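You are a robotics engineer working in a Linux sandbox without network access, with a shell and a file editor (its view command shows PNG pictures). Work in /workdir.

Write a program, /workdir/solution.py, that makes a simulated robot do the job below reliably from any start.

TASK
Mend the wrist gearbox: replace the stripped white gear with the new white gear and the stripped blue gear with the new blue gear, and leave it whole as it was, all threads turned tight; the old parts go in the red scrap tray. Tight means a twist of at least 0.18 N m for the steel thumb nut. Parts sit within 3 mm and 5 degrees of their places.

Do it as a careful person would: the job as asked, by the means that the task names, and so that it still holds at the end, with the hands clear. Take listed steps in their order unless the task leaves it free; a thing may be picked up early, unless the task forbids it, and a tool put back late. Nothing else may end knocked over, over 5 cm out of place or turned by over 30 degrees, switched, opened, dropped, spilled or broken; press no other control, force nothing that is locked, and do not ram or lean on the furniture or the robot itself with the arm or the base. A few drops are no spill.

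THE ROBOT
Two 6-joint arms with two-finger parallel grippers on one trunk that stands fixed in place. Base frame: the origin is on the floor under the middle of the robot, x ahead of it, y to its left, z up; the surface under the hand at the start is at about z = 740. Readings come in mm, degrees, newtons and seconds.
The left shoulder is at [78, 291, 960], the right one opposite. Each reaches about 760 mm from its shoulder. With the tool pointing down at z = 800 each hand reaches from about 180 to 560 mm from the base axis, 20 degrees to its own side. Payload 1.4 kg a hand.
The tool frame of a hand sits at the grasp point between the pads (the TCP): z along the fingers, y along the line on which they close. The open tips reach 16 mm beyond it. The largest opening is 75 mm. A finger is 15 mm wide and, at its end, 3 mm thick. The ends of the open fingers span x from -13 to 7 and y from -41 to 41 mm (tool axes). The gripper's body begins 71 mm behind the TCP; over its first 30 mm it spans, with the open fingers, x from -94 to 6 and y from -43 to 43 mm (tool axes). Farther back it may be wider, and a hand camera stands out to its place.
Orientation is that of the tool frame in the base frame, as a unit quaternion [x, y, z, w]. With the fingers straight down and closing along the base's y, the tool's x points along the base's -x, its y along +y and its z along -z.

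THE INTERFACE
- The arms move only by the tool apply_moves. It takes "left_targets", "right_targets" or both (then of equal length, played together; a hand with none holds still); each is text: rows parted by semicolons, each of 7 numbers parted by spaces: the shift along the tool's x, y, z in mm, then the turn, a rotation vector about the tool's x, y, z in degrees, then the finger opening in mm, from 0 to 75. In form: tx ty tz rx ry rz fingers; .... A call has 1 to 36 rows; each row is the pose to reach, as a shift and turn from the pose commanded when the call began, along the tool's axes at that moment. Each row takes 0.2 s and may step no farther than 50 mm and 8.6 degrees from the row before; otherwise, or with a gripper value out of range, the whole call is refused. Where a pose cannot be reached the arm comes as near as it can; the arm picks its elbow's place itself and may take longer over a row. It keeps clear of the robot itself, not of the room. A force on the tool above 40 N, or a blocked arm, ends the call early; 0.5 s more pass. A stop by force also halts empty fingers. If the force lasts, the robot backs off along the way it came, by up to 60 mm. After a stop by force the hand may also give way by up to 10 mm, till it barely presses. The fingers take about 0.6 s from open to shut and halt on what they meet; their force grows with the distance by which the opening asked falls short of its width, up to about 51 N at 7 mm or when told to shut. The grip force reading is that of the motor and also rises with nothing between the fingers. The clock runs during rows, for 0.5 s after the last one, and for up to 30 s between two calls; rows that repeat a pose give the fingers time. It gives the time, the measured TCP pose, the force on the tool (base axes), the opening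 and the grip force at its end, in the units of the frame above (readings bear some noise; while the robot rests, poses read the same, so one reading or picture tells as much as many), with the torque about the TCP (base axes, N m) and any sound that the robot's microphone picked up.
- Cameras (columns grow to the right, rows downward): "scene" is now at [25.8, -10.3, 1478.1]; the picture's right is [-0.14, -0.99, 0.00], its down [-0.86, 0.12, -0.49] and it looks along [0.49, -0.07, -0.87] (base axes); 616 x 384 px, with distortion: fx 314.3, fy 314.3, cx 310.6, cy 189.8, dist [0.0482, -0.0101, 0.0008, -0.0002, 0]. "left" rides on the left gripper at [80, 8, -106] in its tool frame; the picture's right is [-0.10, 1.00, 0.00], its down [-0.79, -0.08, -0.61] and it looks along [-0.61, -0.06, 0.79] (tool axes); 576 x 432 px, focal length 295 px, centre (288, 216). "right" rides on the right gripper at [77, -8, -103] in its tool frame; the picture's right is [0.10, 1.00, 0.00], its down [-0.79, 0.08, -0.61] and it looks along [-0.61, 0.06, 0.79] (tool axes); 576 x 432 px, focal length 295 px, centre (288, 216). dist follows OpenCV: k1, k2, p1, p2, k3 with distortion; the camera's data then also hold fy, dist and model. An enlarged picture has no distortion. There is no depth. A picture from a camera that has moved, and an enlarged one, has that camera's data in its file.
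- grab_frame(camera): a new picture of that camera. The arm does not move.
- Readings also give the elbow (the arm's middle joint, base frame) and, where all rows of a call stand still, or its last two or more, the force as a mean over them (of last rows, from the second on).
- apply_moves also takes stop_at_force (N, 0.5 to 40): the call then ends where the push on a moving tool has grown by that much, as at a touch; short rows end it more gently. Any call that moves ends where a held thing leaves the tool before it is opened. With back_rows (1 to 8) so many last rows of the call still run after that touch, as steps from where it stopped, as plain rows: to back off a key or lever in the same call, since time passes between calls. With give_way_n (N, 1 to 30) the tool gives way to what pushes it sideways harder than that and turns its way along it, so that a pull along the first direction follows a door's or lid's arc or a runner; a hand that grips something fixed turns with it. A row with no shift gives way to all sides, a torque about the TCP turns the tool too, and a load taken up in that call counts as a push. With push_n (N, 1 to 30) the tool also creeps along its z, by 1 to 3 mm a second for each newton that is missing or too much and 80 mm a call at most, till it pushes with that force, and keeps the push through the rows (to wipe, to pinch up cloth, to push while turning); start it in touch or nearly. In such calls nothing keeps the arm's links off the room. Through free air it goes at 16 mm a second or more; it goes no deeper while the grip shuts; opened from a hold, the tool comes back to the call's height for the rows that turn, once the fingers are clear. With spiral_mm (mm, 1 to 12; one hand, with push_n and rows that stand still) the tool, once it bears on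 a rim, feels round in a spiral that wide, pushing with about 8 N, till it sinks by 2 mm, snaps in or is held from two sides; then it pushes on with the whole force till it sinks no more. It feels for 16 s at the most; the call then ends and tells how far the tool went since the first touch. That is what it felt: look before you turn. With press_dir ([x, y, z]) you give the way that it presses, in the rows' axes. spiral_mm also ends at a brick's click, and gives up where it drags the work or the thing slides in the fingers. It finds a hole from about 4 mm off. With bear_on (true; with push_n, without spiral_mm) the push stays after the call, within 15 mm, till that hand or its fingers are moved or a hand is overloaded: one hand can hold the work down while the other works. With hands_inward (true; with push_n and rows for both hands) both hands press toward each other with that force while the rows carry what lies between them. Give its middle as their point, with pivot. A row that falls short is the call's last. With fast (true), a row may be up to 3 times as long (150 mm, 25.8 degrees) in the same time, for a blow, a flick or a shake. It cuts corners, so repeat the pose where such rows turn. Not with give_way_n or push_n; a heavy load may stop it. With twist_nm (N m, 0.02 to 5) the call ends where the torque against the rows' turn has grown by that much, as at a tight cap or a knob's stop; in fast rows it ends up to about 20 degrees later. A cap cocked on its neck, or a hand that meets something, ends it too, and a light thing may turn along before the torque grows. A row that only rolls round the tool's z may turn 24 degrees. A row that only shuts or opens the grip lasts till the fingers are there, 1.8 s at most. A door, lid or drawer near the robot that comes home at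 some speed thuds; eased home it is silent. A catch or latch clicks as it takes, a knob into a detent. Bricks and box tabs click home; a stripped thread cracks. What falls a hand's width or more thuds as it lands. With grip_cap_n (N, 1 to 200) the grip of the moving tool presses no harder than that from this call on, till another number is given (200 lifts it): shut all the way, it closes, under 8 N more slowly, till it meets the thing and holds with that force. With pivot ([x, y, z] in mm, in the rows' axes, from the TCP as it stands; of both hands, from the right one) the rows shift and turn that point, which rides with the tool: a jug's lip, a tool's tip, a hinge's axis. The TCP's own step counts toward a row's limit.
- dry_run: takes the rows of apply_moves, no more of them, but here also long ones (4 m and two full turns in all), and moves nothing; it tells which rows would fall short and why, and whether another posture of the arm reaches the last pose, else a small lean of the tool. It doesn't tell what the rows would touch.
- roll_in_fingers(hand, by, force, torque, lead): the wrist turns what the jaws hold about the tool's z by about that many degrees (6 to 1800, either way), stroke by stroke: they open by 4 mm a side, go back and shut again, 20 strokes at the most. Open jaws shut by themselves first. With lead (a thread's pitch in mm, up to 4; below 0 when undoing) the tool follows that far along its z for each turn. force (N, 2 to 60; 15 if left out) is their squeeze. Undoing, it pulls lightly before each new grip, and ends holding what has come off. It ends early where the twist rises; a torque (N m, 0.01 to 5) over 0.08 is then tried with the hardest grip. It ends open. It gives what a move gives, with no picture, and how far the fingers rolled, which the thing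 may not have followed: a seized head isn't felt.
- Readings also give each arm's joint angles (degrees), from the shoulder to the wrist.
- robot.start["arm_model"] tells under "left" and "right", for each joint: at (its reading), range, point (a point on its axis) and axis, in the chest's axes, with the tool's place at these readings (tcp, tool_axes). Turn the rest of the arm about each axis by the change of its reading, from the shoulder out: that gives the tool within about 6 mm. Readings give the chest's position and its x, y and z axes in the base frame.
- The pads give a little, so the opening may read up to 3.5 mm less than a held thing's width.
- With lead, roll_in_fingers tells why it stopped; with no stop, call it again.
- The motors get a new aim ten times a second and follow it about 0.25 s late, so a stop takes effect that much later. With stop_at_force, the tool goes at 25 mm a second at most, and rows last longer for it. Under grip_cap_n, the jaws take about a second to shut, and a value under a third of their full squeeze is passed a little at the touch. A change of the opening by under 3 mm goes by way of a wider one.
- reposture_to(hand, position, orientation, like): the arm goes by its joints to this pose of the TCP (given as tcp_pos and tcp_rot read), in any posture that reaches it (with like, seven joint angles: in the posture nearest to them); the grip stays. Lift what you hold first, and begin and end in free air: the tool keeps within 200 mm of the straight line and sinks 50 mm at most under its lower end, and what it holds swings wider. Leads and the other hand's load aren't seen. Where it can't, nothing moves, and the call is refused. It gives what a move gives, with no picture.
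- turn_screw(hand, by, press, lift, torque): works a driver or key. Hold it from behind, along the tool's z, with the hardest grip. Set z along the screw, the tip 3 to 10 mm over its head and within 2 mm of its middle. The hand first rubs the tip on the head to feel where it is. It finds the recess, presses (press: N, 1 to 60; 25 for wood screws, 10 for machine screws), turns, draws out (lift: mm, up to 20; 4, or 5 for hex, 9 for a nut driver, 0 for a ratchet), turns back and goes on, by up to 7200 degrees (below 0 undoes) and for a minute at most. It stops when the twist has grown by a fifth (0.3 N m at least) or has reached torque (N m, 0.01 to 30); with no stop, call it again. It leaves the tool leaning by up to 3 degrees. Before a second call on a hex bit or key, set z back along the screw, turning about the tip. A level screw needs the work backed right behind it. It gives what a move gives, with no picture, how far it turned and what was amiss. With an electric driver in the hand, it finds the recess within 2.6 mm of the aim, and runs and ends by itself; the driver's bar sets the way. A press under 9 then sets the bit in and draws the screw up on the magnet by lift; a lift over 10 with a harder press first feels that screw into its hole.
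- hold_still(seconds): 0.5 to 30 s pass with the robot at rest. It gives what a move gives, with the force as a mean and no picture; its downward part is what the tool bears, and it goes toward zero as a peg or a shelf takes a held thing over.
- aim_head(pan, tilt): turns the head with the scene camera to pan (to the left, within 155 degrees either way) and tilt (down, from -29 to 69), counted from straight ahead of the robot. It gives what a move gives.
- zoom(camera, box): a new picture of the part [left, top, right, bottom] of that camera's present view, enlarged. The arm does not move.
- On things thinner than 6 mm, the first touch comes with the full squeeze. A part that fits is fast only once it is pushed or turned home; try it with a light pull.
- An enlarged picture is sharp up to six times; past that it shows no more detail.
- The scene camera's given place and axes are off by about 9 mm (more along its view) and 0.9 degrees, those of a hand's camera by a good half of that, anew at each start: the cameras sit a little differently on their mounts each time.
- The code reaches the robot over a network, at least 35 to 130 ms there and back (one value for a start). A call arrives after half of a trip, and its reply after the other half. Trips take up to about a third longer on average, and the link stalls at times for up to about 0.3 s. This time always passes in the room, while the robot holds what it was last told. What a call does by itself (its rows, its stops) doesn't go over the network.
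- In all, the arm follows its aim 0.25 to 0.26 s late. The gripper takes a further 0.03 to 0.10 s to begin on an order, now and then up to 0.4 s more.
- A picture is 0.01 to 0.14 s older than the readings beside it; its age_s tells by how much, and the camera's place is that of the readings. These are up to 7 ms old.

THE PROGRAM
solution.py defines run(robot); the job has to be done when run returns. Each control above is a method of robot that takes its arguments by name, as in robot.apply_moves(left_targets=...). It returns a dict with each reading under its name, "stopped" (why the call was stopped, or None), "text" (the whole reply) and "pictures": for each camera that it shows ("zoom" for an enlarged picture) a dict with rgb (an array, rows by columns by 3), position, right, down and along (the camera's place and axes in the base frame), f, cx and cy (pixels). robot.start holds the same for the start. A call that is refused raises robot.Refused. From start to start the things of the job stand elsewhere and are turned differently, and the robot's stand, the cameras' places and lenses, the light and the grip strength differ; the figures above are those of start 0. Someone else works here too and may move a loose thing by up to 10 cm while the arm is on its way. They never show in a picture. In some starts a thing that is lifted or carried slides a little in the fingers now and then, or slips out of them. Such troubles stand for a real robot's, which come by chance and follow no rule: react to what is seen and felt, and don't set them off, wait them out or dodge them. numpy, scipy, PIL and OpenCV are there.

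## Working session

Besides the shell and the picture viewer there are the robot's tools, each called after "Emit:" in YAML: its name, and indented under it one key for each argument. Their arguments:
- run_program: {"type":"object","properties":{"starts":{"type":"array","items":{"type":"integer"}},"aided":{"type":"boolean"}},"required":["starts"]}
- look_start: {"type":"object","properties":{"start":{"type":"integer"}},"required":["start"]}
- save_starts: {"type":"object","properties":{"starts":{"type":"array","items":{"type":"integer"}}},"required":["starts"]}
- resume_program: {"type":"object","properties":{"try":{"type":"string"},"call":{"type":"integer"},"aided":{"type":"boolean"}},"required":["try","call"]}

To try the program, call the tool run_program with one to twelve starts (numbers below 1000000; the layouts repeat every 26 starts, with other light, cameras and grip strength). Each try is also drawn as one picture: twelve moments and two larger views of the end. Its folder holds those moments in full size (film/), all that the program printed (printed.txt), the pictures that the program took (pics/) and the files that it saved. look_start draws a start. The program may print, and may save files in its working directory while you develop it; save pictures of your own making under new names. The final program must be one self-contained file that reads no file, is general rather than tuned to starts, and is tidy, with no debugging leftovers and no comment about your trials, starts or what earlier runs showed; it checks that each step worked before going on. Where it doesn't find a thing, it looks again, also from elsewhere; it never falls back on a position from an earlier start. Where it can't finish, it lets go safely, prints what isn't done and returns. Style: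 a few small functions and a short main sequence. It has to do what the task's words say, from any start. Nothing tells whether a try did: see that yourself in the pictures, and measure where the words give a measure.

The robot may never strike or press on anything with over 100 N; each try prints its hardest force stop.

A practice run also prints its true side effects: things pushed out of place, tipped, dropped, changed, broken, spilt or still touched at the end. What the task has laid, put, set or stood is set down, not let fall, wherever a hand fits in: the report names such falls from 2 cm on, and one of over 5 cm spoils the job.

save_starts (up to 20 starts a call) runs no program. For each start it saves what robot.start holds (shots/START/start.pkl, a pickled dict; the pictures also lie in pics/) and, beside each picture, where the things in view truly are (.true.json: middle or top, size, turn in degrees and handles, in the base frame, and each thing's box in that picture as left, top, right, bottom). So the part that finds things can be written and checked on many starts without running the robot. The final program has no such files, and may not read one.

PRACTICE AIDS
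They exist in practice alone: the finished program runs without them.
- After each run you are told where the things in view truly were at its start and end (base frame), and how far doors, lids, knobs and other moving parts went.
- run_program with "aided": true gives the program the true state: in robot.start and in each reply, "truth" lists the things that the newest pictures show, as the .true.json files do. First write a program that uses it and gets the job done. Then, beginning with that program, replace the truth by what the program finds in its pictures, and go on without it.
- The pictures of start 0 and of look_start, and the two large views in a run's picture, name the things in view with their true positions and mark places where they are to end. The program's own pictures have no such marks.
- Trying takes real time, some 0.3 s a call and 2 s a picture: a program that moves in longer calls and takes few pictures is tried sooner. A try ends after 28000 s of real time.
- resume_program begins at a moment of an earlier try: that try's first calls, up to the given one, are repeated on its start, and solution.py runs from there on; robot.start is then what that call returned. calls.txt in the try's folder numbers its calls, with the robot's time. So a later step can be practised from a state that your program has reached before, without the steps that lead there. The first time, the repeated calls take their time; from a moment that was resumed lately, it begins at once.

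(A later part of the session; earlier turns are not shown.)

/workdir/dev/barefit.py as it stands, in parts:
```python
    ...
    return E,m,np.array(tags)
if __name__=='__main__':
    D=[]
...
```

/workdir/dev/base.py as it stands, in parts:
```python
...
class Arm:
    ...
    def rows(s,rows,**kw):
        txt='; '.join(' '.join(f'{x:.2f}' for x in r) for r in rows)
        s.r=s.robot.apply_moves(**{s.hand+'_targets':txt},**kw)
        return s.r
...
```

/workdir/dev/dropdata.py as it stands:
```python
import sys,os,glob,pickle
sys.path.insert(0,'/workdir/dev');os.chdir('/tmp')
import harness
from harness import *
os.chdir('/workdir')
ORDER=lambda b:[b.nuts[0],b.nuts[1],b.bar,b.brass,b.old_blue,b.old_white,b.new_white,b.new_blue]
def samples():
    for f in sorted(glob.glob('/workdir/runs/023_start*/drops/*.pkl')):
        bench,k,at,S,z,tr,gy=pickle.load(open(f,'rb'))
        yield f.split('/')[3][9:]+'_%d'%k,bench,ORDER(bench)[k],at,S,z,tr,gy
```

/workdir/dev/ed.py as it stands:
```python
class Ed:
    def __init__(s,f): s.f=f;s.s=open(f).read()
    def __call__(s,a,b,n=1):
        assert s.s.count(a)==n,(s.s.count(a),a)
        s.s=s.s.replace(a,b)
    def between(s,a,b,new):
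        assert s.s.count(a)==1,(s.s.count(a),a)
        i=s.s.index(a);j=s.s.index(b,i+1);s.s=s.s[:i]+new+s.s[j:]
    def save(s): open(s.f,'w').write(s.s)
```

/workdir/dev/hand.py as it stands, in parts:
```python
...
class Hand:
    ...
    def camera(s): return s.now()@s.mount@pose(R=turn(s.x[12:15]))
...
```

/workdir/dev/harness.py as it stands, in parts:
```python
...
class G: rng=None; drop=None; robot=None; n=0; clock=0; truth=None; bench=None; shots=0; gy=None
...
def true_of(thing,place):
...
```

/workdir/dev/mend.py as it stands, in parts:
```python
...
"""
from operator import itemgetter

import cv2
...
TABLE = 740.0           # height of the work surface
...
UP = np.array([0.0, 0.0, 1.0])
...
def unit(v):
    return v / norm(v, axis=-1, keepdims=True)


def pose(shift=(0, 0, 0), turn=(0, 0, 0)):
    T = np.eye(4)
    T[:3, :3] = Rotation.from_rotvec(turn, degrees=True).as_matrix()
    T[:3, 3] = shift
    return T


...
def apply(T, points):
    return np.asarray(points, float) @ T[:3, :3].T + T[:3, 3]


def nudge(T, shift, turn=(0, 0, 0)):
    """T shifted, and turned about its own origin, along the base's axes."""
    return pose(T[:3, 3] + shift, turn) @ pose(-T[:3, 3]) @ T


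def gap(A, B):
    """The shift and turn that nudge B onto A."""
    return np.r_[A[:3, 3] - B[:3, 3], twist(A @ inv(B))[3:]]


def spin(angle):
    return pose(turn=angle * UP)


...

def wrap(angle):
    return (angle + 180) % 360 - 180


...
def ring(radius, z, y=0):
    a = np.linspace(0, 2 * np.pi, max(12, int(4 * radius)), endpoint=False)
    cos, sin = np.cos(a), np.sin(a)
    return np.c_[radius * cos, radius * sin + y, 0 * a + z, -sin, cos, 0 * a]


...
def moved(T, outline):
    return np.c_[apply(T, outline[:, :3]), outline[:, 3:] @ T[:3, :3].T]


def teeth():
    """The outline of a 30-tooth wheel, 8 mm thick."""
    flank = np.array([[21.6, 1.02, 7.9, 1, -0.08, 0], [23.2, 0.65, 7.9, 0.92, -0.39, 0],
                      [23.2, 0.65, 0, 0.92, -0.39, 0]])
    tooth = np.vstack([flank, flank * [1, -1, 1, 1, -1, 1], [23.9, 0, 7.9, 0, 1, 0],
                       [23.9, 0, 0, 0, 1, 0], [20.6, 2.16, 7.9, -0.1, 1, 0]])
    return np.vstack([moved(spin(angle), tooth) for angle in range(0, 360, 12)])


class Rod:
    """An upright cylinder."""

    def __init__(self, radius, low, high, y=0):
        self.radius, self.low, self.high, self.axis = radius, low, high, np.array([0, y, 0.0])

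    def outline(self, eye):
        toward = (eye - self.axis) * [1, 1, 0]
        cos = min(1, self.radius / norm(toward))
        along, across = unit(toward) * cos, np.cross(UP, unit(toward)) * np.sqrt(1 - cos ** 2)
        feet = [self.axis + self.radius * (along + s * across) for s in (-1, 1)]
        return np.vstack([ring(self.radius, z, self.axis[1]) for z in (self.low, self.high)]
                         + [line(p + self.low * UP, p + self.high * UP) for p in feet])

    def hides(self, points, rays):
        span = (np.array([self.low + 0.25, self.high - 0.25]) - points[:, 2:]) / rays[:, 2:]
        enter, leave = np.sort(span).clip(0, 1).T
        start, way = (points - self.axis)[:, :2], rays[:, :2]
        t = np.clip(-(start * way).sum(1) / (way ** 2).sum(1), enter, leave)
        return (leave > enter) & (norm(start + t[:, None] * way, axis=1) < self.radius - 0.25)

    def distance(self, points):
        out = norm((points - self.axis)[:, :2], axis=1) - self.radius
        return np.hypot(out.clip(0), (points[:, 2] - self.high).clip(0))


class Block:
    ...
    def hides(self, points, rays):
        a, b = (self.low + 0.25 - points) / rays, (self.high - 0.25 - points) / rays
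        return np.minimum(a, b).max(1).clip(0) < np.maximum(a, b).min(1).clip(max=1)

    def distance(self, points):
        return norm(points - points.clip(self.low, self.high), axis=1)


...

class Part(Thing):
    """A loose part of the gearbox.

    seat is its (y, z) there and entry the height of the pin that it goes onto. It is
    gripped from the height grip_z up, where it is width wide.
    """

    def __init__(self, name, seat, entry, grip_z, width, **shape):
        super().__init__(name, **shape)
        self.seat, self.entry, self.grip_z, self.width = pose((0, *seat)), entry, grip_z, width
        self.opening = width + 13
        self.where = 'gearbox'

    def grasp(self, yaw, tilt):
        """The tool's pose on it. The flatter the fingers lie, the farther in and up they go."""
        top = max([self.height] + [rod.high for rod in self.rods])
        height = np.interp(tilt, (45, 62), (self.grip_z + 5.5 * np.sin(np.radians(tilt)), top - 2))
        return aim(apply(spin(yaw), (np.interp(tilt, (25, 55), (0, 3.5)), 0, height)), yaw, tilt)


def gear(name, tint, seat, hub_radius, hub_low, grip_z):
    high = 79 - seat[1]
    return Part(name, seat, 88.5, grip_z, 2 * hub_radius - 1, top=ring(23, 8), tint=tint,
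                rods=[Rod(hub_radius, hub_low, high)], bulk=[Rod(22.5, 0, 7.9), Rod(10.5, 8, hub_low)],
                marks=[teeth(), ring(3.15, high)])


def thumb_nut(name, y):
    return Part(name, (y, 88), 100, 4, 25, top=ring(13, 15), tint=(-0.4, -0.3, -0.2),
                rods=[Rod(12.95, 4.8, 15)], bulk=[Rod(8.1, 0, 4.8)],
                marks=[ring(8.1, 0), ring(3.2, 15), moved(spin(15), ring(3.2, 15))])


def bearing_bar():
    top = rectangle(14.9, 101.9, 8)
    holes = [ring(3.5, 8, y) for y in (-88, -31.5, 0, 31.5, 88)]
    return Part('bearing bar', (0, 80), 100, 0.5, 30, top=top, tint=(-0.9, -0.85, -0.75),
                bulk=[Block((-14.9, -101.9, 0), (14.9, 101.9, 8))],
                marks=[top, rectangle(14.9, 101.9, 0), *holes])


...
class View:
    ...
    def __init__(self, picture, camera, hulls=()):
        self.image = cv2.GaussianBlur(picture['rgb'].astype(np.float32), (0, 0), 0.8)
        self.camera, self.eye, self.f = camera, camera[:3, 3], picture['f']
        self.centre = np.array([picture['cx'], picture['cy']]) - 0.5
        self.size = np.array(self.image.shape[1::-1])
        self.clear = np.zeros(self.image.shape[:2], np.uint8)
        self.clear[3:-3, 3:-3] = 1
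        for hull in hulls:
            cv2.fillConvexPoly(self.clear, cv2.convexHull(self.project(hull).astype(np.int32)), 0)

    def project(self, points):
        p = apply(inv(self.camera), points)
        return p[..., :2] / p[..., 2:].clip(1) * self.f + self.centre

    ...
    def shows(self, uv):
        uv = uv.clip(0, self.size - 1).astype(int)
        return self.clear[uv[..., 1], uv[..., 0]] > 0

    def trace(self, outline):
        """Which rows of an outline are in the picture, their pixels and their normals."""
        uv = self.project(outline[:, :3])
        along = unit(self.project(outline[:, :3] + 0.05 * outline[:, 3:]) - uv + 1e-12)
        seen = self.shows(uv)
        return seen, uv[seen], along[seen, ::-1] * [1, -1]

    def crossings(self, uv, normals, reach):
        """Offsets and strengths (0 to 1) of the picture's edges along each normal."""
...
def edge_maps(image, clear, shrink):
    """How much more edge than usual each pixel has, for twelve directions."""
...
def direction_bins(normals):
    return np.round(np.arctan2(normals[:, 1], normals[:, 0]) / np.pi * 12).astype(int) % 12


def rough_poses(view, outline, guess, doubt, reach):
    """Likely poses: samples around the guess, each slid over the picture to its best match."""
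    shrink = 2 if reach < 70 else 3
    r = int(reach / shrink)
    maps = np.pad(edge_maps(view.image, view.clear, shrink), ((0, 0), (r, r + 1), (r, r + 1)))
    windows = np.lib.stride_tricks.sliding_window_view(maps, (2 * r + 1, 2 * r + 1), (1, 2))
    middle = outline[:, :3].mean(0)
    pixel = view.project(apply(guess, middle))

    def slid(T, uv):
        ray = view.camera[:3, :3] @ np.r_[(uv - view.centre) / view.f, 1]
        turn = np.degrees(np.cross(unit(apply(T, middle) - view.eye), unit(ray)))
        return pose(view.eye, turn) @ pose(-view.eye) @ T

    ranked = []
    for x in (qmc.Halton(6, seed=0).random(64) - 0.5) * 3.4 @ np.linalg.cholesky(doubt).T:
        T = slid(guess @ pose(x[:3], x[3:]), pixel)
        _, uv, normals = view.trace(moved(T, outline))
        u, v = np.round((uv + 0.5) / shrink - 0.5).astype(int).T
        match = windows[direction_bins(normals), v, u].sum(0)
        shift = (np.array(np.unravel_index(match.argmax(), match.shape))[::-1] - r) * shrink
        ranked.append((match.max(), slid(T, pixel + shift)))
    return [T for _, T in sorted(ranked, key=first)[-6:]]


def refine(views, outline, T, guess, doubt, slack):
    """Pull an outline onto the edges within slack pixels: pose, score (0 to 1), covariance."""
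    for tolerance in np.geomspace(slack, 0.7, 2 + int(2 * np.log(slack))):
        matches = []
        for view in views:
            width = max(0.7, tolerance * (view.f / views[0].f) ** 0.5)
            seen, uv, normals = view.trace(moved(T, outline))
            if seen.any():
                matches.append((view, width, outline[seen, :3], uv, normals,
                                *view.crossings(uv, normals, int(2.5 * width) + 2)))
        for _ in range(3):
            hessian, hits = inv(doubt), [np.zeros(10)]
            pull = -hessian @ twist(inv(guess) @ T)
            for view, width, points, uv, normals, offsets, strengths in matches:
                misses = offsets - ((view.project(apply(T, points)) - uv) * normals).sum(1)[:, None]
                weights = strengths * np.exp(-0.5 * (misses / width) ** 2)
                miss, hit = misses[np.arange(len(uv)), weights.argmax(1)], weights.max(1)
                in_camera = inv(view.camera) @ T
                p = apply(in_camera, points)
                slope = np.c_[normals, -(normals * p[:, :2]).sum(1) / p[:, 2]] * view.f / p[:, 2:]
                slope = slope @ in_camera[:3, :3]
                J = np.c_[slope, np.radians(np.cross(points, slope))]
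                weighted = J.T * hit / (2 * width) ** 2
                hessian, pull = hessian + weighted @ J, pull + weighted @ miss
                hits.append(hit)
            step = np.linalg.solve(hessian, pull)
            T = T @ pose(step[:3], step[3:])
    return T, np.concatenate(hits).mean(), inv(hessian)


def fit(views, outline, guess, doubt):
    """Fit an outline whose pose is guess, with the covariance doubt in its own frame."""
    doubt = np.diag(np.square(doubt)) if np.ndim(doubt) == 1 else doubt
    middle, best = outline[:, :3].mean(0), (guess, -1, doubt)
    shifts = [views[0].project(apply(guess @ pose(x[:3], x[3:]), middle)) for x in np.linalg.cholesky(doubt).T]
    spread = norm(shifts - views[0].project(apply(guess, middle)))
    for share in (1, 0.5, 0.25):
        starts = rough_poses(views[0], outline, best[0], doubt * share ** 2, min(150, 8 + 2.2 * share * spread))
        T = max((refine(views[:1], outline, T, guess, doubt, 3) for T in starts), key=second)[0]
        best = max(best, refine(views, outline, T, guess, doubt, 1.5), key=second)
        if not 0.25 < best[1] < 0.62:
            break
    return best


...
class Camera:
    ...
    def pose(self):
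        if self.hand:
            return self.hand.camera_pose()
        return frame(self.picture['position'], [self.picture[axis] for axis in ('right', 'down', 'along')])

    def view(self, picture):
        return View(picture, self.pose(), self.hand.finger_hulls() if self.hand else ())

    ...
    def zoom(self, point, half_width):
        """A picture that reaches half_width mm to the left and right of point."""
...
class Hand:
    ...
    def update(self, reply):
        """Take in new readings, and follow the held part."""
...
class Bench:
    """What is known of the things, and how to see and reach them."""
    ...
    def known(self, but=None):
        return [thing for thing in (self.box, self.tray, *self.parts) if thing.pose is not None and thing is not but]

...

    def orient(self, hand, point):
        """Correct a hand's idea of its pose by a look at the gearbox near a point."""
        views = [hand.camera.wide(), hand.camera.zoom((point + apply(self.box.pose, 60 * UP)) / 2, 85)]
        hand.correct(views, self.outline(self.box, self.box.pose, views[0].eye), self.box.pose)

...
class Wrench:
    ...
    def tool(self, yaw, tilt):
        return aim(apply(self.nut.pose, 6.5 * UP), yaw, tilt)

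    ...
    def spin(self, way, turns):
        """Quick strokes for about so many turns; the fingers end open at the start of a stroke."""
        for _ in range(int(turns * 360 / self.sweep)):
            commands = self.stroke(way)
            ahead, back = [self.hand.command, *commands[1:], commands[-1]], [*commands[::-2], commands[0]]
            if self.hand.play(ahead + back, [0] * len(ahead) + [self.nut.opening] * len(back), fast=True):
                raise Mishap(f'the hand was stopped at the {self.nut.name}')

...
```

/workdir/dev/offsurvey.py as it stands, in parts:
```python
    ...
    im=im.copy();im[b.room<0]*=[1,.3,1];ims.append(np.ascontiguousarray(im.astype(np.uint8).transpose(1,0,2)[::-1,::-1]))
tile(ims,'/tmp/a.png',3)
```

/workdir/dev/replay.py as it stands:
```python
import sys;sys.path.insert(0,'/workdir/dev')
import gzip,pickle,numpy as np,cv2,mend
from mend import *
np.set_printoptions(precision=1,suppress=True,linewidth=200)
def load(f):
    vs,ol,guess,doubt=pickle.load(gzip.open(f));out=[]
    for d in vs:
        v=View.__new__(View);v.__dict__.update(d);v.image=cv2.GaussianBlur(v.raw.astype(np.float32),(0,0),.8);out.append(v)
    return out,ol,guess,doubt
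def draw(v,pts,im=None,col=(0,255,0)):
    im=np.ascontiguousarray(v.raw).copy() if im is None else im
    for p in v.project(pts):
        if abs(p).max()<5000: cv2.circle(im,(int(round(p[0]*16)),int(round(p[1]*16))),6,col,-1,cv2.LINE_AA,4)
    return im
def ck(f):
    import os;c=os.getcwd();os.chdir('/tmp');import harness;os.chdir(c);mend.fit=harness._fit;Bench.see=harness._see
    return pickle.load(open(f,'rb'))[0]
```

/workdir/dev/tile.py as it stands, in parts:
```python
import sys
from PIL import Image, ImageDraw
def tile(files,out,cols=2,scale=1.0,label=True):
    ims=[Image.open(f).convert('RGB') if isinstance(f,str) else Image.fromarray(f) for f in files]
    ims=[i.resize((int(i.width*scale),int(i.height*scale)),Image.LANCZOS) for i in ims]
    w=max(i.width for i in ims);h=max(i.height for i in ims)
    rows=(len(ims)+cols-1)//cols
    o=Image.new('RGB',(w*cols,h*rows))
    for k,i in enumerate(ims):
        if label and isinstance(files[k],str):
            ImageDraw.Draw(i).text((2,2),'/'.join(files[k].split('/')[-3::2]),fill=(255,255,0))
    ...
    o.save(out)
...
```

```bash
cd /workdir && PYTHONPATH=dev python3 - <<'EOF'
from ed import Ed
rep=Ed('dev/mend.py')
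rep.between('def teeth():','class Rod:','''def teeth():
    """The outline of a 30-tooth wheel, 8 mm thick."""
    flank = np.array([[21.6, 1.02, 0, 1, -0.08, 0], [23.2, 0.65, 0, 0.92, -0.39, 0]])
    tooth = np.vstack([flank, flank * [1, -1, 1, 1, -1, 1], [23.9, 0, 0, 0, 1, 0], [20.6, 2.16, 0, -0.1, 1, 0]])
    return np.vstack([moved(pose(z * UP, angle * UP), tooth) for z in (0, 7.9) for angle in range(0, 360, 12)])


''')
rep("marks=[teeth(), ring(3.15, high)])","marks=[teeth(), ring(3.15, high), ring(3.15, 0)])")
rep("""                rods=[Rod(12.95, 4.8, 15)], bulk=[Rod(8.1, 0, 4.8)],
                marks=[ring(8.1, 0), ring(3.2, 15), moved(spin(15), ring(3.2, 15))])""",
"""                rods=[Rod(12.95, 4.8, 15), Rod(8.1, 0, 4.8)],
                marks=[moved(spin(angle), ring(3.2, z)) for angle in (0, 15) for z in (0, 15)])""")
rep.between('def rough_poses(','def refine(','''def best_matches(view, trials, middle, reach):
    """Slide outlines, each at a trial pose, over the picture by up to reach pixels: the six best poses."""
    shrink = 2 if reach < 70 else 3
    r = int(reach / shrink)
    maps = np.pad(edge_maps(view.image, view.clear, shrink), ((0, 0), (r, r + 1), (r, r + 1)))
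    windows = np.lib.stride_tricks.sliding_window_view(maps, (2 * r + 1, 2 * r + 1), (1, 2))
    pixel, ranked = view.project(middle), []
    for outline, T in trials:
        centre = outline[:, :3].mean(0)
        T = view.slid(T, centre, pixel)
        uv, normals = view.trace(moved(T, outline), everywhere=True)[1:]
        u, v = np.round((uv + 0.5) / shrink - 0.5).astype(int).T
        match = windows[direction_bins(normals), v, u].sum(0) / np.sqrt(len(outline))
        shift = (np.array(np.unravel_index(match.argmax(), match.shape))[::-1] - r) * shrink
        ranked.append((match.max(), view.slid(T, centre, pixel + shift)))
    return [T for _, T in sorted(ranked, key=first)[-6:]]


''')
rep("""        starts = rough_poses(views[0], outline, best[0], doubt * share ** 2, min(150, 8 + 2.2 * share * spread))
""","""        samples = (qmc.Halton(6, seed=0).random(64) - 0.5) * 3.4 * share @ np.linalg.cholesky(doubt).T
        starts = best_matches(views[0], [(outline, best[0] @ pose(x[:3], x[3:])) for x in samples],
                              apply(best[0], middle), min(150, 8 + 2.2 * share * spread))
""")
rep('''    def trace(self, outline):
        """Which rows of an outline are in the picture, their pixels and their normals."""
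        uv = self.project(outline[:, :3])
        along = unit(self.project(outline[:, :3] + 0.05 * outline[:, 3:]) - uv + 1e-12)
        seen = self.shows(uv)
''','''    def slid(self, T, point, uv):
        """The pose T swung round the eye till its point is at the pixel uv."""
        ray = self.camera[:3, :3] @ np.r_[(uv - self.centre) / self.f, 1]
        turn = np.degrees(np.cross(unit(apply(T, point) - self.eye), unit(ray)))
        return pose(self.eye, turn) @ pose(-self.eye) @ T

    def trace(self, outline, everywhere=False):
        """Which rows of an outline are in the clear (or anywhere in the picture), their pixels and normals."""
        uv = self.project(outline[:, :3])
        along = unit(self.project(outline[:, :3] + 0.05 * outline[:, 3:]) - uv + 1e-12)
        seen = ((uv > 0) & (uv < self.size - 1)).all(1) if everywhere else self.shows(uv)
''')
rep.save()
EOF
cat > dev/offhunt.py <<'EOF'
import sys;sys.path.insert(0,'/workdir/dev')
from dropdata import *
import replay
mend.fit=harness._fit;Bench.see=harness._see;fit=mend.fit
def refresh(b):
    n=Bench.__new__(Bench)
    for old,new in zip(ORDER(b),[thumb_nut('',0),thumb_nut('',0),bearing_bar(),gear('',(0,0,0),(-31.5,59),12,8,9.5)]+[gear('',(0,0,0),s,6.6,17,1) for s in ((0,50),(31.5,41),(31.5,41),(0,50))]):
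        old.rods,old.solids,old.marks=new.rods,new.solids,new.marks
def hunt(b,view,part,point):
    for other in b.known(but=part):
        if other.round: 
            hull=apply(other.pose,np.vstack([other.top[:,:3]*[1.1,1.1,z] for z in (0,1)]+[r.outline(view.eye)[:,:3] for r in other.rods]))
            cv2.fillConvexPoly(view.clear,cv2.convexHull(view.project(hull).astype(np.int32)),0)
    k=np.arange(110)+.5
    turns=[spin(137.5*i)@pose(turn=(0,np.degrees(np.arccos(1-2*i/110)),0)) for i in k] if part.round else [spin(a) for a in range(-90,90,3)]
    trials=[]
    for R in turns:
        T=pose(point)@R@pose(-part.height/2*UP);eye=apply(inv(T),view.eye);rows=part.outline(eye)
        trials.append((rows[~part.hides(rows[:,:3],eye,np.eye(4))],T))
    res=[]
    for T in best_matches(view,trials,point,300):
        for k in (1,0.4):
            ray=unit(apply(inv(T),view.eye));doubt=np.diag(np.square([2,2,2,7*k,7*k,3.6]))
            doubt[:3,:3]+=(35*k)**2*np.outer(ray,ray)
            ol=b.outline(part,T,view.eye)
            if view.trace(moved(T,ol))[0].sum()<25: s=0;break
            T,s,_=fit([view],ol,T,doubt)
        res.append((s,T,ol))
    return sorted(res,key=first)[::-1]
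if __name__=='__main__':
    ims=[]
    for n,b,p,at,S,z,tr,gy in samples():
        if len(sys.argv)>1 and n not in sys.argv[1:]: continue
        refresh(b);t0=time.time()
        point=at*[1,1,0]+(TABLE+30)*UP
        res=hunt(b,z,p,point);s,T,ol=res[0]
        G.truth,G.gy,G.bench=tr,gy,b
        print(n,p.name,'%.1fs'%(time.time()-t0),' '.join('%.2f/%d'%(s,np.degrees(np.arccos(T[2,2]))) for s,T,_ in res),true_of(p,T))
        im=replay.draw(z,apply(T,ol[:,:3]))[...,::-1].copy();u,v=z.project(T[:3,3]).astype(int);im=cv2.copyMakeBorder(im,200,200,200,200,0)[v+100:v+300,u+100:u+300].copy()
        cv2.putText(im,n+' %.2f'%s,(4,16),0,.5,(0,255,255),1);ims.append(im)
    ims+= [ims[0]*0]*(-len(ims)%7)
    cv2.imwrite('/tmp/a.png',np.vstack([np.hstack(ims[i:i+7]) for i in range(0,len(ims),7)]))
EOF
OMP_NUM_THREADS=1 python3 dev/offhunt.py
```

```text
10_0 left thumb nut 3.6s 0.78/85 0.58/119 0.55/94 0.24/63 0.00/58 0.00/96 est-true [ 10.3 185.3 -30.6]
10_1 right thumb nut 5.8s 0.71/1 0.55/58 0.53/28 0.40/60 0.37/78 0.00/121 est-true [ 0.6  0.2 -1. ]
10_2 bearing bar 3.1s 0.93/1 0.93/1 0.85/44 0.74/12 0.74/12 0.63/2 est-true [-1.3  0.2  2.4]
10_3 brass gear 7.6s 0.90/92 0.73/120 0.70/60 0.48/62 0.33/100 0.27/83 est-true [ 56.5 101.7 -63.7]
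10_4 stripped blue gear 6.6s 0.93/70 0.72/59 0.68/109 0.60/120 0.50/63 0.30/93 est-true [ 103.4 -182.5  -48. ]
10_5 stripped white gear 7.3s 0.92/69 0.68/109 0.58/60 0.53/64 0.53/121 0.35/96 est-true [ 104.  -222.7  -49.2]
10_6 new white gear 6.4s 0.81/94 0.79/85 0.71/49 0.69/129 0.47/48 0.45/131 est-true [  62.9 -120.    51.1]
11_0 left thumb nut 4.5s 0.72/124 0.49/176 0.38/47 0.31/79 0.00/119 0.00/55 est-true [ 81.7 150.4 -20.1]
11_1 right thumb nut 5.5s 0.63/59 0.49/59 0.45/77 0.38/102 0.28/116 0.00/121 est-true [-12.4 -38.7 194.2]
11_2 bearing bar 3.7s 0.91/0 0.91/0 0.91/0 0.83/16 0.65/26 0.51/28 est-true [ 4.5  0.3 -7. ]
11_3 brass gear 4.2s 0.78/124 0.74/119 0.72/59 0.71/94 0.65/59 0.45/92 est-true [44.7 77.5 33.4]
11_4 stripped blue gear 5.1s 0.76/120 0.65/59 0.60/102 0.45/60 0.38/85 0.00/77 est-true [37.9 25.6 43.2]
11_5 stripped white gear 4.8s 0.76/59 0.74/124 0.62/118 0.54/63 0.30/98 0.00/93 est-true [-107.8    1.4   59.9]
18_0 left thumb nut 2.5s 0.72/87 0.63/7 0.36/93 0.29/54 0.00/119 0.00/55 est-true [185.8  70.2  -3.6]
18_1 right thumb nut 4.7s 0.79/0 0.58/38 0.54/53 0.50/124 0.45/11 0.42/23 est-true [ 1.8 -2.3 -4.7]
18_2 bearing bar 3.1s 0.93/1 0.93/1 0.93/1 0.93/1 0.93/1 0.24/6 est-true [ 1.9 -0.7 -3. ]
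18_3 brass gear 8.1s 0.87/121 0.64/92 0.50/65 0.43/93 0.41/72 0.00/58 est-true [143.1 -80.5  60.6]
18_7 new blue gear 6.6s 0.88/88 0.85/88 0.77/92 0.58/48 0.57/47 0.45/132 est-true [ -12.4 -197.4   47.6]
8_0 left thumb nut 4.4s 0.63/31 0.59/31 0.52/15 0.43/25 0.00/118 0.00/55 est-true [ 21.3  -2.6 -27.9]
8_1 right thumb nut 3.5s 0.58/26 0.48/33 0.48/34 0.46/40 0.00/119 0.00/55 est-true [ 13.5  -0.5 -18.7]
8_2 bearing bar 3.3s 0.89/1 0.89/1 0.89/1 0.89/1 0.89/1 0.30/19 est-true [-1.3  0.5  1.5]
8_3 brass gear 4.7s 0.91/52 0.80/127 0.70/59 0.52/89 0.43/75 0.00/89 est-true [103.4 110.9 -20.7]
8_4 stripped blue gear 6.1s 0.92/52 0.59/120 0.59/60 0.50/89 0.39/75 0.38/89 est-true [178.3 150.6  42.4]
8_5 stripped white gear 5.0s 0.79/60 0.70/67 0.69/112 0.54/59 0.54/67 0.38/118 est-true [324.5 157.9 715.2]
8_7 new blue gear 6.0s 0.60/90 0.57/63 0.57/89 0.56/116 0.51/63 0.27/62 est-true [  27.8 -174.2   34.2]
```

View /tmp/a.png

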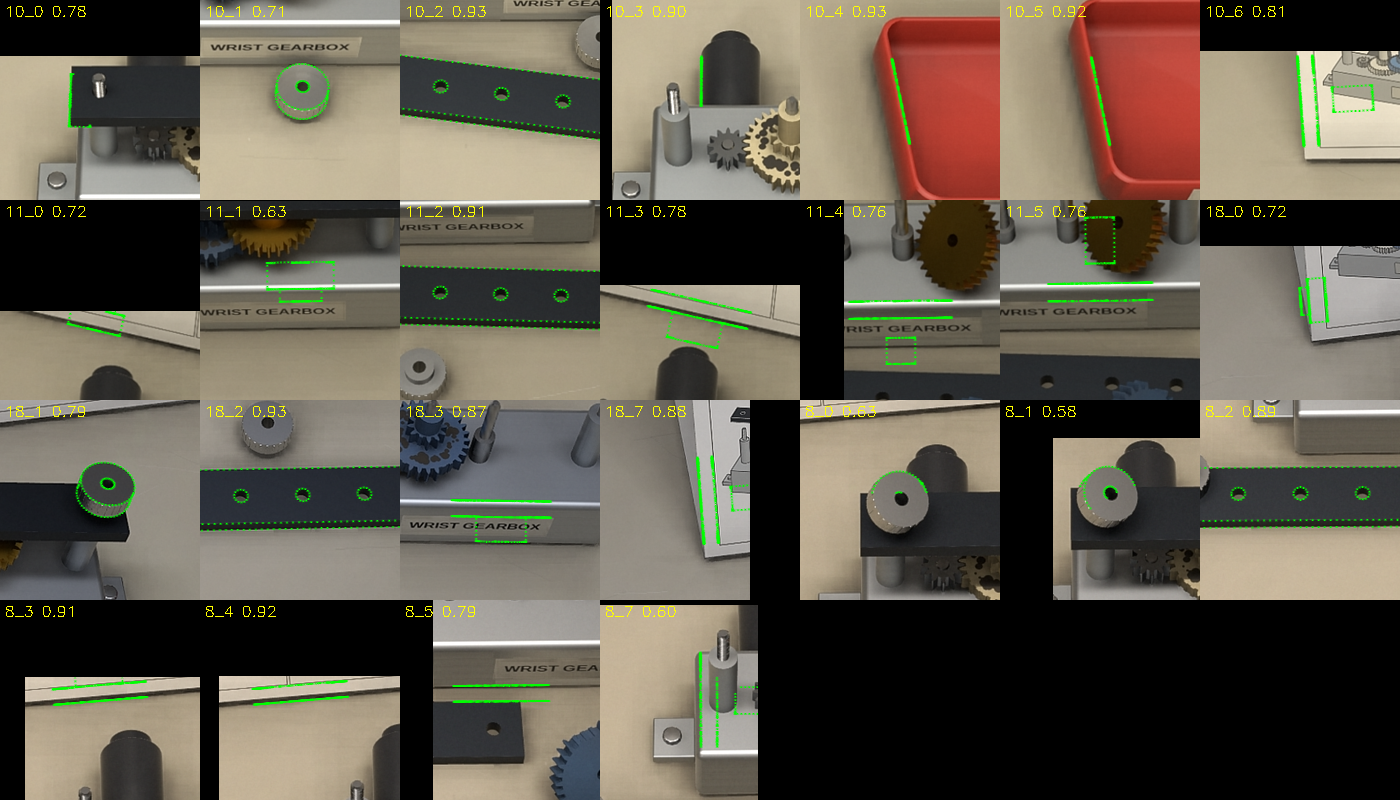

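```bash
cd /workdir && PYTHONPATH=dev python3 - <<'EOF'
from ed import Ed
rep=Ed('dev/mend.py')
rep("""        match = windows[direction_bins(normals), v, u].sum(0) / np.sqrt(len(outline))
""","""        match = np.tensordot(shares(normals), windows[direction_bins(normals), v, u], 1)
""")
rep('''def best_matches(''','''def shares(normals):
    """Weights for an outline's points, such that no one direction of edge decides a match."""
    bins = direction_bins(normals)
    return (1 / (12 * np.bincount(bins)[bins] + 0.4 * len(bins))).astype(np.float32) * 1.4


def best_matches(''')
rep.save()
rep=Ed('dev/offhunt.py')
rep("        res.append((s,T,ol))","""        if s>0:
            _,uv,nn=view.trace(moved(T,ol),everywhere=True);o,st=view.crossings(uv,nn,3)
            s=shares(nn)@((st*np.exp(-.5*(o/.7)**2)).max(1)*view.shows(uv))*len(uv)/len(ol)
        res.append((s,T,ol))""")
rep.save()
EOF
OMP_NUM_THREADS=1 python3 dev/offhunt.py
```

```text
10_0 left thumb nut 7.0s 0.43/5 0.37/146 0.37/15 0.36/42 0.36/31 0.23/123 est-true [   6.   201.8 -104. ]
10_1 right thumb nut 6.1s 0.77/1 0.66/7 0.56/28 0.55/11 0.51/14 0.47/37 est-true [ 0.6  0.2 -1. ]
10_2 bearing bar 3.2s 0.52/1 0.52/1 0.52/1 0.15/2 0.12/31 0.05/8 est-true [-1.3  0.2  2.4]
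10_3 brass gear 4.4s 0.26/81 0.26/32 0.25/44 0.24/34 0.18/25 0.16/26 est-true [  0.2 127.1 -29.1]
10_4 stripped blue gear 4.9s 0.84/146 0.57/129 0.27/161 0.15/72 0.13/72 0.00/32 est-true [42.8  1.5 35.7]
10_5 stripped white gear 5.5s 0.72/10 0.72/10 0.69/168 0.68/168 0.51/150 0.48/27 est-true [-1.2  0.3  1.6]
10_6 new white gear 7.2s 0.81/0 0.72/179 0.43/119 0.42/37 0.38/22 0.37/129 est-true [-2.5  1.4  1.4]
11_0 left thumb nut 4.9s 0.45/176 0.41/37 0.37/31 0.36/34 0.36/60 0.33/55 est-true [ 1.9 -1.8  1.9]
11_1 right thumb nut 5.1s 0.38/44 0.37/41 0.36/14 0.33/34 0.29/18 0.28/23 est-true [ -9.1   4.2 -79.1]
11_2 bearing bar 3.6s 0.51/0 0.51/0 0.14/5 0.12/17 0.10/9 0.08/4 est-true [ 4.5  0.2 -7. ]
11_3 brass gear 4.9s 0.65/1 0.21/44 0.18/56 0.17/41 0.16/37 0.15/32 est-true [ 6.3  0.5 -9.6]
11_4 stripped blue gear 7.4s 0.63/135 0.62/134 0.62/135 0.47/139 0.25/8 0.14/32 est-true [101.   -7.9  21.2]
11_5 stripped white gear 7.6s 0.63/135 0.28/35 0.23/16 0.17/118 0.14/3 0.12/59 est-true [-61.7 -18.4  16. ]
18_0 left thumb nut 5.9s 0.69/7 0.67/1 0.61/26 0.59/28 0.55/27 0.55/12 est-true [ 1.3 -0.3 -0.2]
18_1 right thumb nut 6.3s 0.85/0 0.64/38 0.48/11 0.47/48 0.47/23 0.47/34 est-true [ 1.8 -2.3 -4.8]
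18_2 bearing bar 3.9s 0.55/1 0.55/1 0.55/1 0.55/1 0.11/9 0.08/6 est-true [ 1.9 -0.7 -2.9]
18_3 brass gear 4.8s 0.21/30 0.21/101 0.19/12 0.19/121 0.10/123 0.00/121 est-true [142.8  29.9 -18.9]
18_7 new blue gear 7.1s 0.75/0 0.75/0 0.75/0 0.70/178 0.43/125 0.40/28 est-true [ 3.4  0.8 -1.5]
8_0 left thumb nut 5.9s 0.68/31 0.64/15 0.63/31 0.57/37 0.55/52 0.45/25 est-true [ 21.3  -2.6 -27.9]
8_1 right thumb nut 6.2s 0.67/26 0.50/34 0.47/37 0.44/33 0.42/26 0.41/40 est-true [ 13.5  -0.5 -18.7]
8_2 bearing bar 3.0s 0.49/1 0.49/1 0.49/1 0.49/1 0.08/6 0.08/8 est-true [-1.3  0.5  1.5]
8_3 brass gear 4.6s 0.56/0 0.17/22 0.16/27 0.15/28 0.09/120 0.08/41 est-true [ 0.3 -0.5 -1.4]
8_4 stripped blue gear 5.0s 0.29/152 0.20/10 0.20/76 0.16/52 0.09/90 0.00/32 est-true [ 28.7 -17.1 -72.7]
8_5 stripped white gear 8.5s 0.58/124 0.47/149 0.40/147 0.40/152 0.39/150 0.39/141 est-true [264.5 121.4 729.6]
8_7 new blue gear 6.8s 0.78/129 0.78/129 0.60/139 0.45/147 0.42/146 0.41/147 est-true [-0.3  1.6 -1.1]
```

View /tmp/a.png

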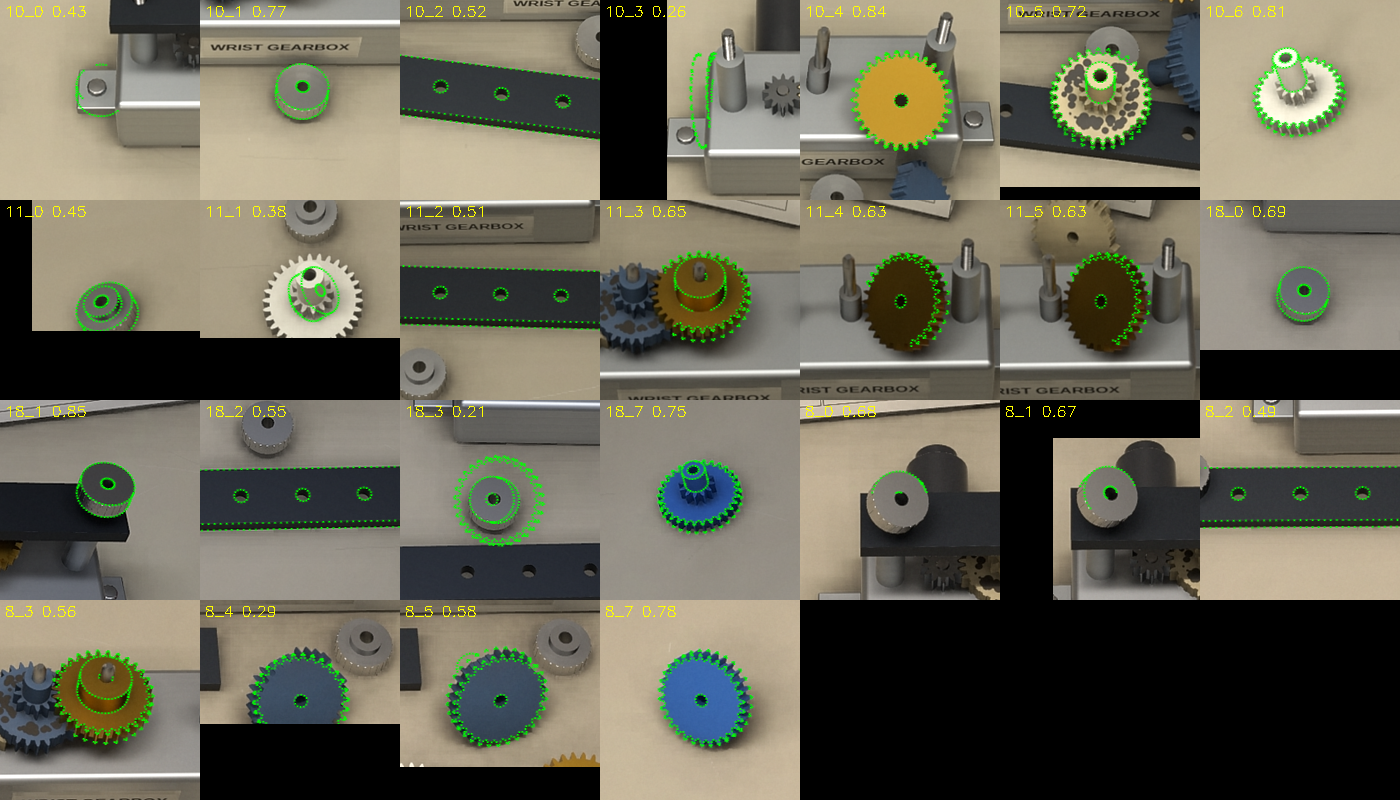

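```bash
cd /workdir && PYTHONPATH=dev python3 - <<'EOF'
from ed import Ed
rep=Ed('dev/mend.py')
# ---- geometry
rep('''def wrap(angle):''','''def tipped(T):
    """The angle by which a part's axis is off the upright; 180 on its head."""
    return np.degrees(np.arccos(np.clip(T[2, 2], -1, 1)))


def tilt_of(tool):
    return np.degrees(np.arctan2(-tool[2, 0], -tool[2, 2]))


def wrap(angle):''')
# ---- things
rep('''    def outline(self, eye):
        return np.vstack([rod.outline(eye) for rod in self.rods] + self.marks)
''','''    def outline(self, eye):
        return np.vstack([rod.outline(eye) for rod in self.rods] + self.marks)

    def hull(self, place):
        return apply(place, self.outline(np.array([500.0, 0, 500]))[:, :3])
''')
rep.between('class Part(Thing):','    def grasp(self, yaw','''class Part(Thing):
    """A loose part of the gearbox.

    seat is its (y, z) there and entry the height of the pin that it goes onto. neck is
    the height from which up it is gripped, with its width there; rim is the same for its
    widest place, by which it is taken when it has fallen over.
    """

    def __init__(self, name, seat, entry, neck, rim, **shape):
        super().__init__(name, **shape)
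        self.seat, self.entry, self.neck, self.rim = pose((0, *seat)), entry, neck, rim
        self.where, self.width, self.lost_at = 'gearbox', neck[1], None

    @property
    def opening(self):
        return self.width + 13

    def doubt(self, shift, turn):
        """The spreads of its pose. Round its own axis, a round part is known to a tooth's pitch."""
        return [shift, shift, shift, turn, turn, 3.6 if self.round else min(turn, 2)]

    def lose(self):
        self.where, self.pose, self.lost_at = 'loose', None, self.pose[:3, 3]

    def attitudes(self):
        """Turns that cover the ways in which it can come to lie."""
        if not self.round:
            return [spin(yaw) for yaw in range(-90, 90, 3)]
        return [spin(137.5 * k) @ pose(turn=(0, np.degrees(np.arccos(1 - k / 55)), 0)) for k in range(111)]

''')
rep("(self.grip_z + 5.5 * np.sin","(self.neck[0] + 5.5 * np.sin")
rep("return Part(name, seat, 88.5, grip_z, 2 * hub_radius - 1, top","return Part(name, seat, 88.5, (grip_z, 2 * hub_radius - 1), (4, 46.5), top")
rep("Part(name, (y, 88), 100, 4, 25, top","Part(name, (y, 88), 100, (4, 25), (10, 25), top")
rep("Part('bearing bar', (0, 80), 100, 0.5, 30, top","Part('bearing bar', (0, 80), 100, (0.5, 30), (4, 30), top")
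# ---- score
rep('''    bins = direction_bins(normals)
    return (1 / (12 * np.bincount(bins)[bins] + 0.4 * len(bins))).astype(np.float32) * 1.4
''','''    bins = direction_bins(normals)
    weights = 1 / (12 * np.bincount(bins)[bins] + 0.4 * len(bins))
    return (weights / max(weights.sum(), 0.42)).astype(np.float32)
''')
rep("            hessian, hits = inv(doubt), [np.zeros(10)]","            hessian, hits = inv(doubt), []")
rep("                hits.append(hit)\n","                hits.append(shares(normals) @ hit * len(hit) / (len(hit) + 10))\n")
rep("    return T, np.concatenate(hits).mean(), inv(hessian)","    return T, np.mean(hits or [0]), inv(hessian)")
rep('''        for hull in hulls:
            cv2.fillConvexPoly(self.clear, cv2.convexHull(self.project(hull).astype(np.int32)), 0)
''','''        self.mask(hulls)

    def mask(self, hulls):
        for hull in hulls:
            cv2.fillConvexPoly(self.clear, cv2.convexHull(self.project(hull).astype(np.int32)), 0)
''')
# ---- hunt
rep('''    def orient(self, hand, point):''','''    def landings(self, part, T, eye):
        """Where a part seen at T can lie on that line of sight: on the first thing in the way, on the table."""
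        points, ray = part.hull(T)[::3], unit(T[:3, 3] - eye)
        far = (TABLE - points[:, 2].min()) / ray[2]
        met = (d for d in np.arange(far - 150, far - 15, 4)
               if any(other.distance(points + d * ray).min() < 1 for other in self.known(but=part)))
        return [nudge(T, d * ray) for d in (*islice(met, 1), far)]

    def look_round(self, part, point):
        """The best score and pose of a part, lying any way up, in the head's view round a point."""
        view = self.head.zoom(point, 140)
        unexplained, trials, fits = deepcopy(view), [], []
        unexplained.mask([other.hull(other.pose) for other in self.known(but=part) if other.round])
        for turn in part.attitudes():
            T = pose(point) @ turn
            eye = apply(inv(T), view.eye)
            rows = part.outline(eye)
            trials.append((rows[~part.hides(rows[:, :3], eye, np.eye(4))], T))
        for rough in best_matches(unexplained, trials, point, 90, least=0.05):
            for T in self.landings(part, rough, view.eye):
                for turn in (7, 3):
                    ray, doubt = unit(apply(inv(T), view.eye)), np.diag(np.square(part.doubt(2.0, turn)))
                    doubt[:3, :3] += 12 ** 2 * np.outer(ray, ray)
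                    outline = self.outline(part, T, view.eye)
                    whole = view.trace(moved(T, outline))[0].sum() > max(40, 0.3 * len(part.hull(T)))
                    T, score, _ = fit([view], outline, T, doubt) if whole else (T, 0, None)
                    if score < 0.3:
                        break
                landing = min(self.landings(part, T, view.eye), key=lambda place: norm(gap(place, T)))
                fits.append(((score - 0.35) * len(outline), score, landing if norm(gap(landing, T)) < 20 else T))
        return max(fits, key=first)[1:] if fits else (0, None)

    def orient(self, hand, point):''')
rep("from operator import itemgetter\n","from copy import deepcopy\nfrom itertools import islice, product\nfrom operator import itemgetter\n")
rep('def best_matches(view, trials, middle, reach):','def best_matches(view, trials, middle, reach, least=-1):')
rep("    return [T for _, T in sorted(ranked, key=first)[-6:]]","    return [T for score, T in sorted(ranked, key=first)[-6:] if score > least]")
rep.save()
EOF
cat > dev/offhunt.py <<'EOF'
import sys;sys.path.insert(0,'/workdir/dev')
from dropdata import *
import replay,copy
mend.fit=harness._fit;Bench.see=harness._see
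def fresh():
    return [thumb_nut('',88),thumb_nut('',-88),bearing_bar(),gear('',(0,0,0),(-31.5,59),12,8,9.5)]+[gear('',(0,0,0),s,6.6,17,g) for s,g in (((0,50),18.5),((31.5,41),23),((31.5,41),23),((0,50),18.5))]
def refresh(b):
    for old,new in zip(ORDER(b),fresh()):
        old.__dict__.update({k:v for k,v in new.__dict__.items() if k not in('name','pose','where','tint')})
if __name__=='__main__':
    ims=[];_bm=mend.best_matches
    for i,(n,b,p,at,S,z,tr,gy) in enumerate(samples()):
        if i%2!=int(sys.argv[1]): continue
        refresh(b);G.truth,G.gy,G.bench=tr,gy,b
        b.head.zoom=lambda *a:copy.deepcopy(z)
        name=p.name.replace('new ','').replace('left ','steel ').replace('right ','steel ')
        for t in tr:
            if t['name']!=name or 'centre' not in t: continue
            c=apply(b.box.pose,np.array(t['centre'])-(490,gy,740))
            if any(norm(o.pose[:3,3]-c)<12 for o in b.known(but=p)) or not z.shows(z.project(c)): continue
            ray=unit(c-z.eye);point=c+ray*(TABLE+30-c[2])/ray[2]+(22,-25,0)
            t0=time.time();s,T=b.look_round(p,point)
            if T is None: print(n,p.name,'none');continue
            top=max([p.height]+[r.high for r in p.rods])
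            print(n,p.name,'%.1fs %.2f tip %d/%d'%(time.time()-t0,s,tipped(T),t['tilt']),apply(T,top/2*UP)-c,flush=True)
            im=replay.draw(z,apply(T,b.outline(p,T,z.eye)[:,:3]))[...,::-1].copy();u,v=z.project(T[:3,3]).astype(int);im=cv2.copyMakeBorder(im,200,200,200,200,0)[v+100:v+300,u+100:u+300].copy()
            cv2.putText(im,n+' %.2f'%s,(4,16),0,.5,(0,255,255),1);cv2.imwrite('/tmp/h_%s_%d.png'%(n,c[1]),im)
EOF
rm -f /tmp/h_*.png; export OMP_NUM_THREADS=1; python3 dev/offhunt.py 0 > /tmp/o0 2>&1 & python3 dev/offhunt.py 1 > /tmp/o1 2>&1; wait; sort /tmp/o0 /tmp/o1; python3 dev/tile.py /tmp/a.png 7 1 /tmp/h_*.png
```

```text
10_1 right thumb nut 5.2s 0.72 tip 0/0 [-0.3  0.5  0.6]
10_2 bearing bar 3.0s 0.86 tip 1/0 [-0.4  0.1  0.6]
10_3 brass gear 4.3s 0.70 tip 0/0 [-0.2  0.6  0.1]
10_4 stripped blue gear 5.7s 0.69 tip 33/129 [32.6  4.8 51.8]
10_5 stripped white gear 6.6s 0.70 tip 10/11 [ 3.7 -0.7 -8. ]
10_6 new white gear 7.0s 0.79 tip 0/0 [-1.6  1.8  0.1]
11_0 left thumb nut 6.2s 0.71 tip 33/180 [-15.7 -14.8  35.5]
11_1 right thumb nut 7.6s 0.50 tip 1/180 [-0.8 -0.7  0.7]
11_2 bearing bar 3.4s 0.84 tip 0/0 [0.5 0.2 0.8]
11_3 brass gear 4.7s 0.35 tip 127/0 [ 82.4  -0.2 -51.8]
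11_4 stripped blue gear 5.4s 0.44 tip 115/125 [47.6  7.6 38.5]
11_5 stripped white gear 6.2s 0.43 tip 126/119 [ 17.3  33.8 -15.9]
18_0 left thumb nut 5.2s 0.65 tip 4/0 [ 0.2 -0.2  1.1]
18_1 right thumb nut 3.8s 0.38 tip 23/0 [  9.   -4.8 -16.8]
18_1 right thumb nut 6.1s 0.80 tip 0/0 [-5.6  1.4  5.6]
18_2 bearing bar 3.3s 0.90 tip 1/0 [-0.6 -0.2  2.3]
18_7 new blue gear 5.9s 0.74 tip 0/0 [ 2.4  0.4 -0.2]
8_0 left thumb nut 5.4s 0.78 tip 27/25 [-0.7 -0.   0.6]
8_1 right thumb nut 4.8s 0.76 tip 27/25 [-0.8 -0.   0.6]
8_1 right thumb nut 6.3s 0.45 tip 40/180 [-4.3  2.6  3.8]
8_2 bearing bar 3.1s 0.82 tip 1/0 [-0.8  0.5  0.7]
8_3 brass gear 2.6s 0.71 tip 0/0 [-0.5 -0.3 -0.2]
8_4 stripped blue gear 6.0s 0.34 tip 121/125 [ 22.9 -31.3   0.8]
8_7 new blue gear 5.8s 0.75 tip 129/130 [-1.   1.3  0.2]
```

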